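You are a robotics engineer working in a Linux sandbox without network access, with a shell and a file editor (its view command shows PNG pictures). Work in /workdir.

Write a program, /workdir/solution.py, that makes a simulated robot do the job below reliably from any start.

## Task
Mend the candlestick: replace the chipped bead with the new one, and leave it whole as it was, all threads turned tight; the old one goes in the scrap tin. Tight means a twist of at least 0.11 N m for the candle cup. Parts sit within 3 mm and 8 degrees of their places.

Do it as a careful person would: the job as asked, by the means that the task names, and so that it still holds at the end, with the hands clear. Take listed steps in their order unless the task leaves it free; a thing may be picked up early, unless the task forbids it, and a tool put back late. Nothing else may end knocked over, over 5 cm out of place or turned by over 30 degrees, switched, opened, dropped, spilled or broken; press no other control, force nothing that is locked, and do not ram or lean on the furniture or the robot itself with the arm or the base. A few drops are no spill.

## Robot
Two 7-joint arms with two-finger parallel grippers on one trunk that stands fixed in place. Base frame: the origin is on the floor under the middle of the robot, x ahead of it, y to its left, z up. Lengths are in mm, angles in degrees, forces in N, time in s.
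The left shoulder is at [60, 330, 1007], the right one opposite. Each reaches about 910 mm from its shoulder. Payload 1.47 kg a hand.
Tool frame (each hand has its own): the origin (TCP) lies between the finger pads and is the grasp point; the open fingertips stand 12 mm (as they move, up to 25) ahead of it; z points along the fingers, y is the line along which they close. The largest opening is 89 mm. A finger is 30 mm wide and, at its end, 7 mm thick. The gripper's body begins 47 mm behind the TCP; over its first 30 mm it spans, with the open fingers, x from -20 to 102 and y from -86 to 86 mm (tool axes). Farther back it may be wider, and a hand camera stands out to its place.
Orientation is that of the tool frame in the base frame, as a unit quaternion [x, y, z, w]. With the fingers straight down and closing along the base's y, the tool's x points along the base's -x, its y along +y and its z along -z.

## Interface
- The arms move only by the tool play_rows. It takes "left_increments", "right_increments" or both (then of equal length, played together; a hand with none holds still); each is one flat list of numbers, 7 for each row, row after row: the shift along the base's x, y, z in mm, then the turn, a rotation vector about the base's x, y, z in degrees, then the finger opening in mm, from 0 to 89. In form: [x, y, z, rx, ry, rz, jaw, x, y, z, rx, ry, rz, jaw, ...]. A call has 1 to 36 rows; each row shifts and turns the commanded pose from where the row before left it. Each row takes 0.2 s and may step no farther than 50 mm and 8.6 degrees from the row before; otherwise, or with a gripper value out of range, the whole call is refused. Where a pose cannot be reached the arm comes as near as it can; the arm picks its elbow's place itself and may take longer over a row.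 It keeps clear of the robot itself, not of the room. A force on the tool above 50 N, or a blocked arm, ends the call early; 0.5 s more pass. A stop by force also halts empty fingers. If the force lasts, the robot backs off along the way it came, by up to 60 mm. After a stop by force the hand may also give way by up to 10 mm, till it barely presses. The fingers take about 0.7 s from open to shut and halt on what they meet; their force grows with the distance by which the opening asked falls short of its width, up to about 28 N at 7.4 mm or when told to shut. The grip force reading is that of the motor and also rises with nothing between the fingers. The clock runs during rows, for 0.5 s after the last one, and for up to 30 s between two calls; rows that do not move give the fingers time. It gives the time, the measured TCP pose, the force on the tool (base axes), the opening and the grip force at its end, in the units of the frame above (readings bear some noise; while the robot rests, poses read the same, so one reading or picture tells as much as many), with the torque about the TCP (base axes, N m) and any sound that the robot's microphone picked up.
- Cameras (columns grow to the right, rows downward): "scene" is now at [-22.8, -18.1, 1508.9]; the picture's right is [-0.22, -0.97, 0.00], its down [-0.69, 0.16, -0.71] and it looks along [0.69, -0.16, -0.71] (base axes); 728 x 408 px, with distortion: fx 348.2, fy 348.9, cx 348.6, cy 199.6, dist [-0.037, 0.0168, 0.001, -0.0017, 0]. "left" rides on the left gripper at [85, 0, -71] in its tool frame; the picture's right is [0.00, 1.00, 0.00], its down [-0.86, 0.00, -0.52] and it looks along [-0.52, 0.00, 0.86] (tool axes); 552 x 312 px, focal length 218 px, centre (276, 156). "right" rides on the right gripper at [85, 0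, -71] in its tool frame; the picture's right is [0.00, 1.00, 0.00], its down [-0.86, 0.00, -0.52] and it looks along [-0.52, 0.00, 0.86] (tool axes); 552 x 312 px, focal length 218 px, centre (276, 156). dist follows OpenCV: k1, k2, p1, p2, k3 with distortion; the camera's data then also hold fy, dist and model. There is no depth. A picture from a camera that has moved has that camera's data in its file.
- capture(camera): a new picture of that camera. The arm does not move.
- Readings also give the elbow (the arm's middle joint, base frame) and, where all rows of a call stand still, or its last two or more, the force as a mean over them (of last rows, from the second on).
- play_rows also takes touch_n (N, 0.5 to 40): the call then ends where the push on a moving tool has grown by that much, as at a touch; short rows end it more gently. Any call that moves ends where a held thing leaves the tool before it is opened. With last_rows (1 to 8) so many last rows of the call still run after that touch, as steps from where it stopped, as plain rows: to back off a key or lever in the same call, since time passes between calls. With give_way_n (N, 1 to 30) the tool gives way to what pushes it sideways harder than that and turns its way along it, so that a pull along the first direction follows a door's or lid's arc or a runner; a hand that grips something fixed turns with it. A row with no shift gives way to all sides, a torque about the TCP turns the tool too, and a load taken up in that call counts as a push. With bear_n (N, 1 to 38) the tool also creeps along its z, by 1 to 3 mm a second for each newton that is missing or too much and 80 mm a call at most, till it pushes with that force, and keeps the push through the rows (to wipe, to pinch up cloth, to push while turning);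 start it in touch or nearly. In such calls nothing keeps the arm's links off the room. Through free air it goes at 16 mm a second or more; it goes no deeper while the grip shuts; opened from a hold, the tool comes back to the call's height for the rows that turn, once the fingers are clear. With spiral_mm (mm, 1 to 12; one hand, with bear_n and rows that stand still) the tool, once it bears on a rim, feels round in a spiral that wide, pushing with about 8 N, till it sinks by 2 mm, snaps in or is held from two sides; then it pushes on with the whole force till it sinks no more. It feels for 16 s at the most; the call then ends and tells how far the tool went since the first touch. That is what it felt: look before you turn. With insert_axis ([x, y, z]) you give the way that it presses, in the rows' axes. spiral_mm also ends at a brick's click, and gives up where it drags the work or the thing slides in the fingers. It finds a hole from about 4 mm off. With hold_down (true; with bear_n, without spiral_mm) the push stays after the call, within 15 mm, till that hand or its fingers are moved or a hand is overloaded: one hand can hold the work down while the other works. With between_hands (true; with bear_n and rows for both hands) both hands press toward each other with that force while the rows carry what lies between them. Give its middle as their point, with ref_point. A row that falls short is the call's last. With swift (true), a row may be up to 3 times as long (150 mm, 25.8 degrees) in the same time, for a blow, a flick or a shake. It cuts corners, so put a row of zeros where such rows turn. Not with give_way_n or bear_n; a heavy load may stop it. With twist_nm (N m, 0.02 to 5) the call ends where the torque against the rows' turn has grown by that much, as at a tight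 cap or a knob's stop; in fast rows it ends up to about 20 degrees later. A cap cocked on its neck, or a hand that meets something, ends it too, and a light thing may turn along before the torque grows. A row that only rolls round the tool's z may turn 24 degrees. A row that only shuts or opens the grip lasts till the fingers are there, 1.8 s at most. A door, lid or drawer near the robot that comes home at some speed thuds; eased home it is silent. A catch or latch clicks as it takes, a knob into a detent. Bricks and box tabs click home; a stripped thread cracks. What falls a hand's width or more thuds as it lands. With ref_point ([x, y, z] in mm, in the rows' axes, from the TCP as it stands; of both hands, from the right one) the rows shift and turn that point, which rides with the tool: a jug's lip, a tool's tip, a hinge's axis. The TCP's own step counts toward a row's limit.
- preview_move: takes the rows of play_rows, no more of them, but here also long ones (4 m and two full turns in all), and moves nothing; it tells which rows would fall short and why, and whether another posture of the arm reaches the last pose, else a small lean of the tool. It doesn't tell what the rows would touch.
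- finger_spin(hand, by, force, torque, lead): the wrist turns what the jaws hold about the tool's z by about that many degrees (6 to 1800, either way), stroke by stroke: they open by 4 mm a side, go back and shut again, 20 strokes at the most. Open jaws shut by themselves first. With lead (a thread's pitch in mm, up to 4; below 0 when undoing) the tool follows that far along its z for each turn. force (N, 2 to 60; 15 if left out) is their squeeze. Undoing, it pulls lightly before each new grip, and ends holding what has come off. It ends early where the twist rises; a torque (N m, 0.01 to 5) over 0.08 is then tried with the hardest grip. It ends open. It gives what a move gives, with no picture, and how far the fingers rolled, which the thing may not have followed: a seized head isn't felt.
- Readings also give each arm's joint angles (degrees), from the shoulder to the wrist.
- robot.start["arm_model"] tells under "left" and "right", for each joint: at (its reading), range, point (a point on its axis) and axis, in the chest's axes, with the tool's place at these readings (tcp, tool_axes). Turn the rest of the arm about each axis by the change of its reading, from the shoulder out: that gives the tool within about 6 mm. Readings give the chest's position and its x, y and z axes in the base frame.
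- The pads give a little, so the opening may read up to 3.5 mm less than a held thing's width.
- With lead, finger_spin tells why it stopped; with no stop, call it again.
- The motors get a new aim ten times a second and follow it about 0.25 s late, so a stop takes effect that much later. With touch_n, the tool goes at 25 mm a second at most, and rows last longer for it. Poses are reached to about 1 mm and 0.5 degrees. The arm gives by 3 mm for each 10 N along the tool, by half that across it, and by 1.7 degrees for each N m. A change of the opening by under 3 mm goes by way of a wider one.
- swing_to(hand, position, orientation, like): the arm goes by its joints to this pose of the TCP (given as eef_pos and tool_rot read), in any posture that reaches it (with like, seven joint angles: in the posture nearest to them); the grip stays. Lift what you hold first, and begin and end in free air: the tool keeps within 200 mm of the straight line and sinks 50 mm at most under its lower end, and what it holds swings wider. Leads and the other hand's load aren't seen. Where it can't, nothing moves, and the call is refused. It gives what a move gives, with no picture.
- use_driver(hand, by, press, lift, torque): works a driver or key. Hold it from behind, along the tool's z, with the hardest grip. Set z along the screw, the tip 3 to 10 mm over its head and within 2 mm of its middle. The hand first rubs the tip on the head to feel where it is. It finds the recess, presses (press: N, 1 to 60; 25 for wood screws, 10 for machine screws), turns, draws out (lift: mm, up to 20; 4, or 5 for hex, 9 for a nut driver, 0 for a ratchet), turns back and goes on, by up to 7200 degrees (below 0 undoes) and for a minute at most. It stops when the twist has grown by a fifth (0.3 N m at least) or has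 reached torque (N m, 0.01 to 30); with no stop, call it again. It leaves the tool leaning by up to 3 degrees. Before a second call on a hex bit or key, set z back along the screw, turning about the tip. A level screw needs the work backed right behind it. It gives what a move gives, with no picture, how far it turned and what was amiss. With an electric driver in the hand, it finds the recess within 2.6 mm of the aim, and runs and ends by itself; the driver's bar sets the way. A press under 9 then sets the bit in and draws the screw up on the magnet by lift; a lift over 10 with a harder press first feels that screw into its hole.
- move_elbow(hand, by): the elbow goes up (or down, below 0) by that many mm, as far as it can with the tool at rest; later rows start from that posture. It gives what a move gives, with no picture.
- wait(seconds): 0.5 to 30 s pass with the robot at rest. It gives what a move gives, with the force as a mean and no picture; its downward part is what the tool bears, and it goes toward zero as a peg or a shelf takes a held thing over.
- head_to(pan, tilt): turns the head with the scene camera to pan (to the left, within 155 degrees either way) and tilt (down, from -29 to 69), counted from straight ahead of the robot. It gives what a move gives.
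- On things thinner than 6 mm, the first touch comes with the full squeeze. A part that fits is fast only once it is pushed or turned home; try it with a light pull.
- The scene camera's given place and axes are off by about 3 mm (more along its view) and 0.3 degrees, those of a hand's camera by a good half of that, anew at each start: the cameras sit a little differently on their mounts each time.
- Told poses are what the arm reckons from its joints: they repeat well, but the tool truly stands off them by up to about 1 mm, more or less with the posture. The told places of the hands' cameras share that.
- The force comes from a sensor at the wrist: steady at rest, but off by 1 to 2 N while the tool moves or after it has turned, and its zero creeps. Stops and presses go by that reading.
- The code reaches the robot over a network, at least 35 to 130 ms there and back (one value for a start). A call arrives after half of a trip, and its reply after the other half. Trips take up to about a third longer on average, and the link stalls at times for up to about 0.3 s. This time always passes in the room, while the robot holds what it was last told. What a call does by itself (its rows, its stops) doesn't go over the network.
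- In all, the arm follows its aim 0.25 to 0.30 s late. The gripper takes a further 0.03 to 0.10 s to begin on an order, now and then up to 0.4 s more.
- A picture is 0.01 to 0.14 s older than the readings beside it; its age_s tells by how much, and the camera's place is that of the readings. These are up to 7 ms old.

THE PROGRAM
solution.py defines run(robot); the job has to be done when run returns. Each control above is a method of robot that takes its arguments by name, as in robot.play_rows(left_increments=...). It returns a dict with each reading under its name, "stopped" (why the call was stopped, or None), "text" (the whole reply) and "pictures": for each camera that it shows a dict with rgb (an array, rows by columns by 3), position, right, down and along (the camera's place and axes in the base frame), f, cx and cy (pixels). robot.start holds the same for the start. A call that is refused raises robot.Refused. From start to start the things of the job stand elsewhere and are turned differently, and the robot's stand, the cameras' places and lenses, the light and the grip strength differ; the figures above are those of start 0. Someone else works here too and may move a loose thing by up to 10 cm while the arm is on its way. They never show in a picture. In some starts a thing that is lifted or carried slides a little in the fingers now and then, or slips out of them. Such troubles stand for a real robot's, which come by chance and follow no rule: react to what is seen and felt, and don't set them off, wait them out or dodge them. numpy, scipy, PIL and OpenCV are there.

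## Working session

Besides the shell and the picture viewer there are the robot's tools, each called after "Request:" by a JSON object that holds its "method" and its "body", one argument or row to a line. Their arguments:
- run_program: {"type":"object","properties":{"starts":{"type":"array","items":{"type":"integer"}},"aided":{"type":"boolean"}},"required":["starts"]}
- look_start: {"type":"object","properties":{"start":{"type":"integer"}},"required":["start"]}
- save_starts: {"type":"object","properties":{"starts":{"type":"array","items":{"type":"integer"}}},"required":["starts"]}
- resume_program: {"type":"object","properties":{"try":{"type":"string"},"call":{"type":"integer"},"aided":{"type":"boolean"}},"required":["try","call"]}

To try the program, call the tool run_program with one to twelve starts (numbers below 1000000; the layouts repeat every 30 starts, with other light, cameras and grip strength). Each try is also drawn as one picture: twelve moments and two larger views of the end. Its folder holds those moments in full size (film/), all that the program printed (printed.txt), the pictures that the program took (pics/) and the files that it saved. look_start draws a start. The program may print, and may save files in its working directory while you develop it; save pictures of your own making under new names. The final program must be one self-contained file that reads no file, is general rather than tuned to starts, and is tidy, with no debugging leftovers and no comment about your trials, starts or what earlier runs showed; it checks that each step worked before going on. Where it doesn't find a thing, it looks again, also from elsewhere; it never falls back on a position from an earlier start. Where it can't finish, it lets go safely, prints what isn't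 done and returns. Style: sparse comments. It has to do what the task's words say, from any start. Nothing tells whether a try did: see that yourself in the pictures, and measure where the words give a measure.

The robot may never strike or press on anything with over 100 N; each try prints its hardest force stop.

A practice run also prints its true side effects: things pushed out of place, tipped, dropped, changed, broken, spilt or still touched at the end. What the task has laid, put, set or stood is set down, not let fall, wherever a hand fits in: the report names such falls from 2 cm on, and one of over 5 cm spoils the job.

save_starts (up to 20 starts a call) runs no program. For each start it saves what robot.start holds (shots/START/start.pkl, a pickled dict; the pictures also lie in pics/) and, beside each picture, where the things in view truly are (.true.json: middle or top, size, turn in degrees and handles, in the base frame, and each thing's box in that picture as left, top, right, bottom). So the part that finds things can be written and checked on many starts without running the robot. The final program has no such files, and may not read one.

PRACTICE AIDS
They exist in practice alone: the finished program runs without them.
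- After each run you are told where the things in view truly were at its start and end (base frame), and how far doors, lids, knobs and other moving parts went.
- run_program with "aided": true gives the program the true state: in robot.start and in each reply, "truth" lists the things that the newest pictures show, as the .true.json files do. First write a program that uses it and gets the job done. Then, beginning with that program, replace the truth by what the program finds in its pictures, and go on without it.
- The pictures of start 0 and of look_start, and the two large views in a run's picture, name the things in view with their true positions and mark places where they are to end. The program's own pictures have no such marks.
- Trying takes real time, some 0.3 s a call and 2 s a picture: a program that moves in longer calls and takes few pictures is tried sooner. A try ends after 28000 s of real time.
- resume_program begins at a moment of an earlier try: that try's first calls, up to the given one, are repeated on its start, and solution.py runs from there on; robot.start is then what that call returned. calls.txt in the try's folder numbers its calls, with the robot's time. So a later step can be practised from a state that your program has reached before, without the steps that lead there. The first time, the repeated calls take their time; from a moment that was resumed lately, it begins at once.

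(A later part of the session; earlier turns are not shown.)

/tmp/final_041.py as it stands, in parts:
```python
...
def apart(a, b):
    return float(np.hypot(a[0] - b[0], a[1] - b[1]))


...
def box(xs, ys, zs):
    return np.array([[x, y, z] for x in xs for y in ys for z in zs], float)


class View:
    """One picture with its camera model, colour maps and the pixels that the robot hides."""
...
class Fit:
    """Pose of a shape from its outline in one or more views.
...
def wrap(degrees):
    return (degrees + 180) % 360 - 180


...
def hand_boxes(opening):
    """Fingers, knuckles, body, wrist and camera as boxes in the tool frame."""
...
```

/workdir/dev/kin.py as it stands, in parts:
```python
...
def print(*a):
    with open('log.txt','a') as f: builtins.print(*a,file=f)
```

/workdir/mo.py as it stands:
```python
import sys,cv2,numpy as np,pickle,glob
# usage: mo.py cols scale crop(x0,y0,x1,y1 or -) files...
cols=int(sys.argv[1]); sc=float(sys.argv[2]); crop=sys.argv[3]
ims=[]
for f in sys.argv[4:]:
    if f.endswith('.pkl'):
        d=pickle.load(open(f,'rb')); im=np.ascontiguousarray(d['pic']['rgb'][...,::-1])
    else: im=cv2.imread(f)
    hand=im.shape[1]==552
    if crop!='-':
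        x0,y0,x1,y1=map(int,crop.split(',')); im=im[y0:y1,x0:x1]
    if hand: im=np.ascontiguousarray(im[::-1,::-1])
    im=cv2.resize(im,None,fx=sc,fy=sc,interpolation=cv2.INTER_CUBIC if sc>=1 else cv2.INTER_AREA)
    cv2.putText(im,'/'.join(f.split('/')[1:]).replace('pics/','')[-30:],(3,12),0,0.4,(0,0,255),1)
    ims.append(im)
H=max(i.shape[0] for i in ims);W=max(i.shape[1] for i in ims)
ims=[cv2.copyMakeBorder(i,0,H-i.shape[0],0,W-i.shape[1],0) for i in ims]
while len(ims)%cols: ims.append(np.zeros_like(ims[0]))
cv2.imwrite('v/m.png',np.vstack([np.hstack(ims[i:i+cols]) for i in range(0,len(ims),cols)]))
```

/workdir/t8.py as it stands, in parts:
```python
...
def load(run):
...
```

```bash
cd /workdir && cat src/00_head.py src/10_view.py; sed -n 1,400p src/20_find.py | grep -n "class Fit" ; cat runs/044_start250/pics/018_left.json
```

```text
"""Replace the chipped bead of a candlestick and screw its candle cup back on."""
import copy

import cv2
import numpy as np
from scipy.spatial.transform import Rotation

TABLE = 760.0
ROD_TOP = TABLE + 159
CARRY = TABLE + 215
PITCH = 1.0
UP = np.array([0.0, 0.0, 1.0])
SIDES = {"left": 1, "right": -1}

# Turned parts as convex pieces: (colour, [(radius, height over the part's origin), ...]).
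BEAD = [("teal", [(11.3, -15), (16.5, -11), (19.2, -5.5), (19.8, 0), (19.2, 5.5), (16.5, 11), (11.3, 15)])]
DISH = [("brass", [(14, -7.5), (27.5, -1.3), (27.5, 7)])]
CUP = [("brass", [(8.5, -10), (12.7, -7), (12.7, 16)]),
       ("brass", [(14, 16), (14, 19)]),
       ("brass", [(8.5, -19), (8.5, -10)])]
FOOT = [("brass", [(52, 0), (52, 9.5), (13, 22)])]
LOWER_BEADS = [(None, [(10, 26), (19, 34), (20, 41), (19, 48), (10, 56)]),
               (None, [(15, 56), (18, 77), (18, 89), (15, 110)])]


def vec(*values):
    return np.array(values, float)


def norm(v):
    return float(np.linalg.norm(v))


def unit(v):
    return np.asarray(v, float) / max(norm(v), 1e-9)


def at_height(point, z):
    return vec(point[0], point[1], z)


def apart(a, b):
    return float(np.hypot(a[0] - b[0], a[1] - b[1]))


def angle(a, b):
    return float(np.degrees(np.arccos(np.clip(unit(a) @ unit(b), -1, 1))))


def turn(axis, degrees):
    return Rotation.from_rotvec(unit(axis) * degrees, degrees=True).as_matrix()


def ramp(x, zero, one):
    return np.clip((x - zero) / (one - zero), 0, 1)


def raised(shape, height):
    return [(colour, [(r, z + height) for r, z in profile]) for colour, profile in shape]


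def box(xs, ys, zs):
    return np.array([[x, y, z] for x in xs for y in ys for z in zs], float)


class View:
    """One picture with its camera model, colour maps and the pixels that the robot hides."""

    HUES = {"teal": (180, 22, 0.22), "blue": (228, 20, 0.3), "red": (356, 14, 0.4), "brass": (45, 15, 0.3)}

    def __init__(self, picture, bodies=(), mount=np.zeros(6)):
        self.told = np.array(picture["position"], float), vec(picture["right"], picture["down"], picture["along"])
        self.remount(mount)
        self.focal = vec(picture["f"], picture.get("fy", picture["f"]))
        self.centre = vec(picture["cx"], picture["cy"])
        self.dist = np.array(picture.get("dist", np.zeros(5)), float)
        rgb = np.asarray(picture["rgb"], np.float32) / 255
        self.open = np.ones(rgb.shape[:2], np.float32)
        for body in bodies:
            self.hide(body)
        self.rgb = self.balanced(rgb)
        smooth = cv2.GaussianBlur(self.rgb, (0, 0), 0.6)
        self.hue, self.sat, self.val = cv2.split(cv2.cvtColor(smooth, cv2.COLOR_RGB2HSV))
        self.maps = {}

    def remount(self, mount):
        """Shift (mm) and turn (degrees) the camera from its told place, along its own axes."""
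        pos, axes = self.told
        self.mount = np.array(mount)
        self.pos = pos + mount[:3] @ axes
        self.axes = Rotation.from_rotvec(mount[3:], degrees=True).as_matrix().T @ axes

    def balanced(self, rgb):
        """Scale the channels so that the grey bench top reads (1, 1, 1)."""
        pixels = cv2.blur(rgb, (3, 3))[::4, ::4][self.open[::4, ::4] > 0]
        if len(pixels):
            top = pixels.max(1)
            pixels = pixels[(top - pixels.min(1) < 0.25 * top) & (top > 0.55 * np.percentile(top, 90))]
        return rgb / np.median(pixels, 0) if len(pixels) > 50 else rgb / np.float32(0.7)

    def project(self, points):
        q = (np.asarray(points, float) - self.pos) @ self.axes.T
        xy = q[..., :2] / np.maximum(q[..., 2:], 1.0)
        if self.dist.any():
            k1, k2, p1, p2, k3 = self.dist
            x, y = xy[..., 0], xy[..., 1]
            r2 = np.minimum(x * x + y * y, 4)
            k = 1 + r2 * (k1 + r2 * (k2 + r2 * k3))
            xy = np.stack([x * k + 2 * p1 * x * y + p2 * (r2 + 2 * x * x),
                           y * k + 2 * p2 * x * y + p1 * (r2 + 2 * y * y)], -1)
        return np.clip(xy * self.focal + self.centre, -9000, 9000)

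    def ray(self, pixel):
        guess = np.array(pixel, float)
        for _ in range(6):
            way = unit(np.append((guess - self.centre) / self.focal, 1) @ self.axes)
            guess += pixel - self.project(self.pos + 500 * way)
        return way

    def on_level(self, pixel, z):
        way = self.ray(pixel)
        return self.pos + way * (z - self.pos[2]) / min(way[2], -1e-3)

    def hull(self, points):
        return cv2.convexHull(self.project(points).astype(np.float32))[:, 0]

    def hide(self, points):
        ahead = points[(points - self.pos) @ self.axes[2] > 15]
        if len(ahead) > 2:
            cv2.fillConvexPoly(self.open, np.round(self.hull(ahead)).astype(np.int32), 0)

    def without(self, shape, pos, rot=np.eye(3)):
        """A copy in which a shape, with a small margin, counts as hidden."""
        view = copy.copy(self)
        view.open = self.open.copy()
        for _, profile in shape:
            view.hide(pos + revolve([(r + 3, z + dz) for r, z in profile for dz in (-3, 3)], 24) @ rot.T)
        return view

    def colour(self, name):
        if name not in self.maps:
            hue, spread, sat = self.HUES[name]
            off = np.abs((self.hue - hue + 180) % 360 - 180)
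            self.maps[name] = (ramp(off, spread + 5, spread - 5) * ramp(self.sat, sat - 0.1, sat + 0.1)
                               * ramp(self.sat * self.val, 0.04, 0.12))
        return self.maps[name]

    @staticmethod
    def sample(image, pixels):
        flat = np.asarray(pixels, np.float32)
        flat = flat.reshape(flat.shape[0] if flat.ndim > 2 else 1, -1, 2)
        values = cv2.remap(image, flat, None, cv2.INTER_LINEAR)
        return values.reshape(np.shape(pixels)[:-1] + image.shape[2:])


def axes_about(axis):
    x = unit(np.cross([0, 1, 0] if abs(axis[1]) < 0.9 else [1, 0, 0], axis))
    return np.column_stack([x, np.cross(axis, x), axis])


def revolve(profile, count=48):
    a = np.linspace(0, 2 * np.pi, count, endpoint=False)
    return np.vstack([np.column_stack([r * np.cos(a), r * np.sin(a), np.full(count, z)]) for r, z in profile])


def outline(view, shape, pos, rot):
    """Points on the visible outline of a shape: its own coordinates, image normals and colours."""
    hulls = []
    for _, profile in shape:
        local = revolve(profile)
        pixels = view.project(pos + local @ rot.T).astype(np.float32)
        order = cv2.convexHull(pixels, returnPoints=False)[:, 0]
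        order = np.append(order, order[0])
        hulls.append((local[order], pixels[order]))
    points, normals, colours = [], [], []
    for index, (local, pixels) in enumerate(hulls):
        steps = np.diff(pixels, axis=0)
        length = np.append(0, np.cumsum(np.linalg.norm(steps, axis=1)))
        if shape[index][0] is None or not 10 < length[-1] < 3000:
            continue
        others = [hull for i, (_, hull) in enumerate(hulls) if i != index]
        for s in np.arange(0.1, length[-1], max(2.0, length[-1] / 70)):
            i = np.searchsorted(length, s) - 1
            part = (s - length[i]) / (length[i + 1] - length[i])
            normal = unit([steps[i, 1], -steps[i, 0]])
            outside = tuple(float(v) for v in pixels[i] + part * steps[i] + 1.5 * normal)
            if all(cv2.pointPolygonTest(hull, outside, False) < 0 for hull in others):
                points.append(local[i] + part * (local[i + 1] - local[i]))
                normals.append(normal)
                colours.append(shape[index][0])
    points, normals = np.reshape(points, (-1, 3)), np.reshape(normals, (-1, 2))
    if not colours:
        return points, normals, np.array(colours)
    seen = view.sample(view.open, view.project(pos + points @ rot.T) + normals) > 0.99
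    return points[seen], normals[seen], np.array(colours)[seen]


def find_edges(view, pixels, normals, colours, reach):
    """Along each normal, the offset at which the part's colour ends, and whether there is one."""
    step, pad, bleed = 0.5, 5, 0.3
    offsets = np.arange(-reach - pad * step, reach + pad * step + 0.01, step)
    lines = pixels[:, None] + offsets[None, :, None] * normals[:, None]
    rgb = view.sample(view.rgb, lines)
    rgb = rgb - 0.6 * rgb.mean(-1, keepdims=True)
    own = np.zeros(lines.shape[:2])
    for name in set(colours):
        own[colours == name] = view.sample(view.colour(name), lines[colours == name])
    change = np.linalg.norm(np.roll(rgb, 1, 1) - np.roll(rgb, -1, 1), axis=-1)
    inside = np.maximum(np.roll(own, 2, 1), np.roll(own, pad, 1))
    score = change * np.maximum(inside - 0.8 * np.roll(own, -pad, 1), 0) * (1 - 0.4 * np.abs(offsets) / reach)
    best = pad + score[:, pad:-pad].argmax(1)
    near = best[:, None] + np.arange(-2, 3)
    weight = np.take_along_axis(change, near, 1) ** 2 + 1e-9
    return (offsets[near] * weight).sum(1) / weight.sum(1) + bleed, score[np.arange(len(best)), best] > 0.03


class Fit:
    """Pose of a shape from its outline in one or more views.

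    shift (mm) and tilt (degrees) tell how far it may stray along and about the frame's axes.
    With calibrate, the camera's seat on its mount is fitted too.
    """

    def __init__(self, views, shape, pos, axis=UP, shift=(20, 20, 0), tilt=(0, 0), frame=np.eye(3), reach=8,
                 calibrate=False):
        self.views, self.frame, self.calibrate = views, frame, calibrate
        self.start = np.array(pos, float), axes_about(axis)
        scale = np.concatenate([shift, tilt, calibrate * vec(1.5, 1.5, 1.5, 0.15, 0.15, 0.15)])
        free = np.flatnonzero(scale)
        x = np.zeros(len(scale))
        self.score = 0.0
        for span in (reach, reach, max(reach / 2, 2.5), 2.5, 2.5):
            pos, rot = self.pose(x)
            marks = [mark for mark in (self.mark(view, shape, pos, rot, span) for view in views) if mark]
            if not marks:
                break
            found = np.concatenate([mark[4] for mark in marks])
            for _ in range(3):
                miss = self.misses(marks, x)
                slopes = np.column_stack([self.misses(marks, x + 0.01 * e) - miss for e in np.eye(len(x))[free]]) / 0.01
                weight = 0.5 * found / (1 + (miss / (0.3 * span)) ** 2)
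                prior = 1 / scale[free] ** 2
                x[free] -= np.linalg.solve(slopes.T @ (slopes * weight[:, None]) + np.diag(prior),
                                           slopes.T @ (weight * miss) + prior * x[free])
            self.score = float(np.sum(found * ramp(np.abs(self.misses(marks, x)), 2.2, 0.8)) / max(len(found), 20))
        self.pos, rot = self.pose(x)
        self.axis = rot[:, 2]

    def pose(self, x):
        if self.calibrate:
            for view in self.views:
                view.remount(x[5:])
        tilt = Rotation.from_rotvec(self.frame[:, :2] @ x[3:5], degrees=True).as_matrix()
        return self.start[0] + self.frame @ x[:3], tilt @ self.start[1]

    @staticmethod
    def mark(view, shape, pos, rot, span):
        points, normals, colours = outline(view, shape, pos, rot)
        if not len(points):
            return None
        pixels = view.project(pos + points @ rot.T)
        offsets, found = find_edges(view, pixels, normals, colours, span)
        return view, points, normals, pixels + offsets[:, None] * normals, found

    def misses(self, marks, x):
        pos, rot = self.pose(x)
        return np.concatenate([((view.project(pos + points @ rot.T) - edges) * normals).sum(1)
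                               for view, points, normals, edges, _ in marks])


{"position": [551.3, 80.2, 1018.0], "right": [-0.1274, 0.9918, -0.0004], "down": [0.8499, 0.1094, 0.5154], "along": [0.5113, 0.0652, -0.8569], "f": 218.4, "cx": 276.0, "cy": 156.0, "age_s": 0.099}
```

```bash
cd /workdir && cat > ft.py <<'E'
import sys,glob,json,re,numpy as np,cv2
sys.path.insert(0,'.')
import importlib.util
spec=importlib.util.spec_from_file_location('S','/tmp/final_041.py'); S=importlib.util.module_from_spec(spec); spec.loader.exec_module(S)
run=sys.argv[1]; p0=np.array([float(sys.argv[2]),float(sys.argv[3]),760.])
for f in sorted(glob.glob(f'runs/{run}/pics/*_{sys.argv[4] if len(sys.argv)>4 else "left"}.json')):
    d=json.load(open(f)); d['rgb']=cv2.imread(f[:-4]+'png')[...,::-1]
    r,dn,a=(np.array(d[k]) for k in('right','down','along'))
    x=-0.857*dn-0.515*a; z=-0.515*dn+0.857*a
    p=np.array(d['position'])-85*x+71*z
    if S.apart(p,p0)>40: continue
    rot=np.column_stack([x,r,z])
    v=S.View(d,[p+S.box(*b)@rot.T for b in S.hand_boxes(45)][:6])
    fit=S.Fit([v],S.FOOT+S.LOWER_BEADS+[(None,[(28,140),(28,154)])],p0)
    print(f[-13:-5],p.round(1),f'yaw {S.wrap(np.degrees(np.arctan2(r[1],r[0]))+90):.0f}',(fit.pos-p0).round(1)[:2],round(fit.score,2))
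E
python ft.py 044_start250 634 90; python ft.py 044_start253 545 15
```

```text
006_left [638.4  93.  974.4] yaw 98 [0.4 0.8] 1.0
008_left [635.4  89.8 974.4] yaw -22 [0.9 1. ] 0.99
010_left [635.1  91.3 974.6] yaw -143 [0.4 0.5] 0.96
014_left [635.3  91.4 974.2] yaw -172 [0.2 0.1] 0.93
018_left [635.6  91.  947. ] yaw -173 [0.5 0.2] 1.0
027_left [636.1  90.4 946.6] yaw -172 [1.3 0.4] 0.98
036_left [636.2  91.2 946.7] yaw -172 [0.2 0.4] 1.0
045_left [635.9  90.8 947.3] yaw -172 [0.5 0.3] 0.98
054_left [635.6  90.8 947.5] yaw -173 [ 0.2 -0.3] 0.95
063_left [636.   91.1 948. ] yaw -173 [ 0.9 -0.5] 0.97
073_left [634.8  90.1 946.2] yaw -173 [ 0.3 -0.9] 0.99
082_left [635.1  90.1 947.3] yaw -173 [ 0.6 -0.4] 0.98
100_left [635.2  90.5 974.2] yaw -23 [ 0.4 -0.2] 1.0
118_left [635.2  89.9 974.9] yaw -23 [ 0.5 -0.7] 1.0
148_left [635.5  88.8 986.7] yaw -23 [ 0.9 -0.5] 0.99
167_left [635.8  90.2 986.1] yaw -23 [ 0.5 -0.8] 1.0
188_left [634.8  89.4 987.2] yaw 127 [ 0.4 -0.7] 0.96
202_left [638.6  90.8 946.9] yaw 128 [5.1 0.9] 1.0
208_left [639.9  90.7 946.9] yaw 128 [5.5 0.9] 0.93
214_left [639.7  90.  946.9] yaw 128 [5.3 1.8] 0.94
221_left [640.5  91.6 947.4] yaw 128 [5.  1.5] 0.99
226_left [640.8  91.6 947.5] yaw 128 [5.1 1.8] 0.99
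233_left [639.1  90.1 946.8] yaw 128 [5.5 1. ] 0.98
239_left [640.   89.7 946.7] yaw 18 [6.  2.1] 0.99
248_left [638.2  92.5 947.9] yaw 18 [5.7 1.6] 0.99
255_left [640.4  91.8 946.6] yaw 18 [6. 2.] 0.99
006_left [539.6  20.7 971.6] yaw 87 [-2.   1.3] 0.89
008_left [542.8  15.4 975.1] yaw -33 [-1.8  2.4] 1.0
010_left [542.5  15.5 973.4] yaw -153 [-0.3  1.2] 0.82
014_left [542.8  16.5 973.7] yaw 177 [-1.   0.9] 1.0
017_left [542.7  15.6 946.8] yaw 177 [-0.7  0.9] 0.94
026_left [542.9  15.8 946.7] yaw 177 [-0.8  1. ] 0.95
035_left [543.4  16.1 947. ] yaw 177 [-0.8  0.9] 0.94
044_left [543.3  15.5 946.7] yaw 177 [-1.1  0.7] 0.93
053_left [543.4  15.5 946.5] yaw 177 [-0.9  0.7] 0.94
062_left [542.7  15.3 947.5] yaw 177 [-1.   0.8] 0.98
071_left [542.8  15.5 946.7] yaw 177 [-1.   0.6] 0.93
080_left [543.2  15.  948.4] yaw 177 [-0.6  0.4] 0.95
099_left [542.9  15.6 974.9] yaw -33 [-2.3  2.1] 0.99
107_left [542.2  16.1 974.1] yaw 87 [-2.5  1. ] 0.97
110_left [542.8  15.2 974.4] yaw -33 [-2.2  2.3] 1.0
112_left [543.2  15.6 973.5] yaw -153 [-0.6  1.3] 0.98
114_left [542.7  15.4 973.9] yaw -33 [-2.1  2.2] 0.99
132_left [542.3  16.4 974.7] yaw -33 [-2.1  2.1] 1.0
162_left [542.2  14.7 986.6] yaw -33 [-2.2  2.3] 1.0
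184_left [541.5  15.6 974.3] yaw 87 [-2.6  0.3] 0.96
187_left [541.7  14.1 974.6] yaw -33 [-2.2  2.3] 1.0
189_left [543.5  15.3 974.4] yaw -153 [-0.9  0.7] 0.85
207_left [542.2  16.  985.9] yaw -33 [-2.3  2.3] 1.0
226_left [541.6  17.6 986.3] yaw 117 [-1.8  1.3] 0.81
235_left [542.1  17.1 946.6] yaw 117 [-2.1  0.8] 0.91
242_left [543.   16.1 947.3] yaw 117 [-2.3 -0.1] 0.78
247_left [542.2  16.1 947.1] yaw 117 [-5.1 -0.6] 0.74
254_left [539.5  14.8 947. ] yaw 117 [-5.2 -0.8] 0.91
259_left [540.4  14.6 946.4] yaw 117 [-5.2 -0.8] 0.91
266_left [539.3  13.4 947.6] yaw 117 [-4.9 -1.5] 0.89
272_left [540.2  14.3 948. ] yaw 7 [-6.3 -0. ] 0.97
280_left [538.1  15.2 947.5] yaw 7 [-6.  -0.2] 0.97
286_left [540.6  14.4 947.7] yaw 7 [-6.1 -0. ] 0.95
```

```bash
cd /workdir && fs=""; for s in 250 251 252 253 254 255 256 257 258 259; do f=$(ls runs/044_start$s/pics/*_left.png runs/044_start$s/pics/*_right.png | awk -F/ '{print $NF" "$0}' | sort | tail -1 | cut -d' ' -f2); fs="$fs $f"; done; python mo.py 5 1.6 196,40,356,260 $fs; cp v/m.png v/ends.png; cat runs/044_start25*/printed.txt
```

```text
Setback: the drip dish slipped out of the fingers.
Setback: the drip dish slipped out of the fingers.
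Setback: the drip dish slipped out of the fingers.
Setback: the drip dish slipped out of the fingers.
```

View /workdir/v/ends.png

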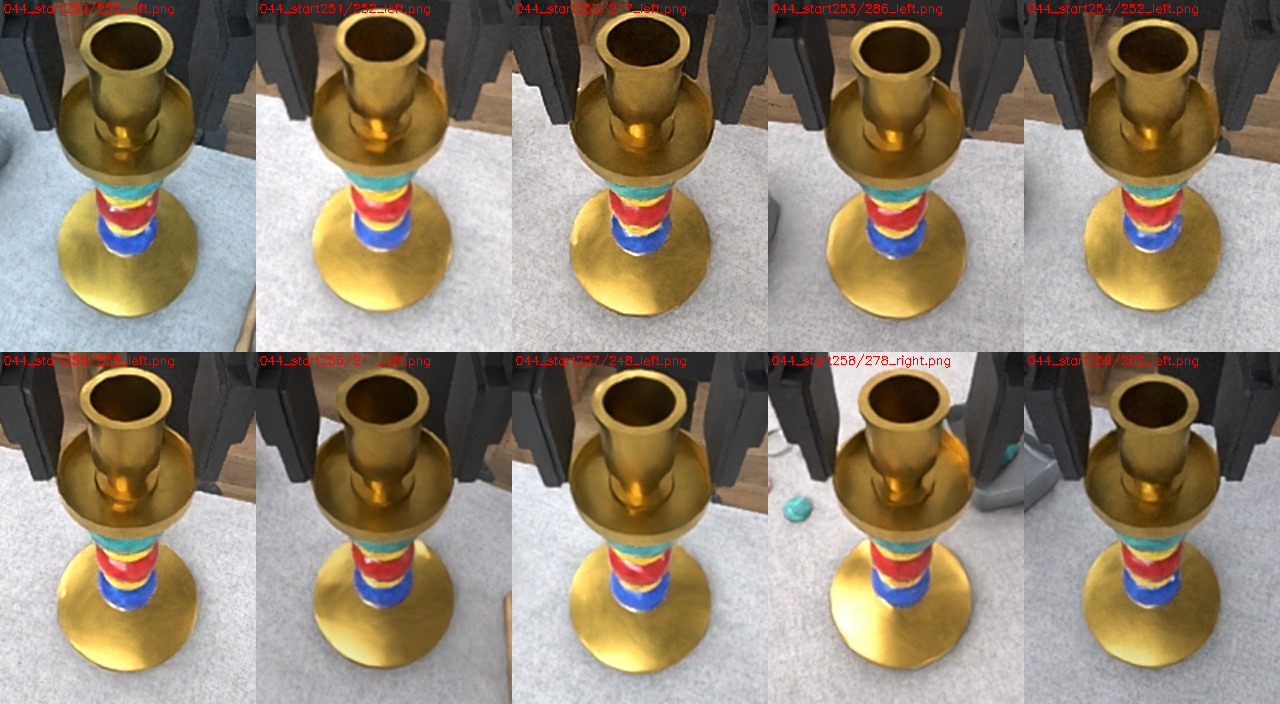

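```bash
cd /workdir && cmp solution.py runs/044_start259/solution.py && echo "solution.py is the tested one"; grep -nE "open\(|pickle|truth|imwrite|savez|TODO|debug" solution.py; grep -n "print(" solution.py; grep -n "#" solution.py
```

```text
solution.py is the tested one
1501:            print(f"Setback: {trouble}.")
1507:    print(f"Not done: {'; '.join(job.left_undone())}.")
1512:            print(f"The {hand.side} hand could not withdraw: {trouble}.")
15:# Turned parts as convex pieces: (colour, [(radius, height over the part's origin), ...]).
931:    # Moving about
977:    # Finding things
1133:    # Handling loose parts
1293:    # Work at the rod
```

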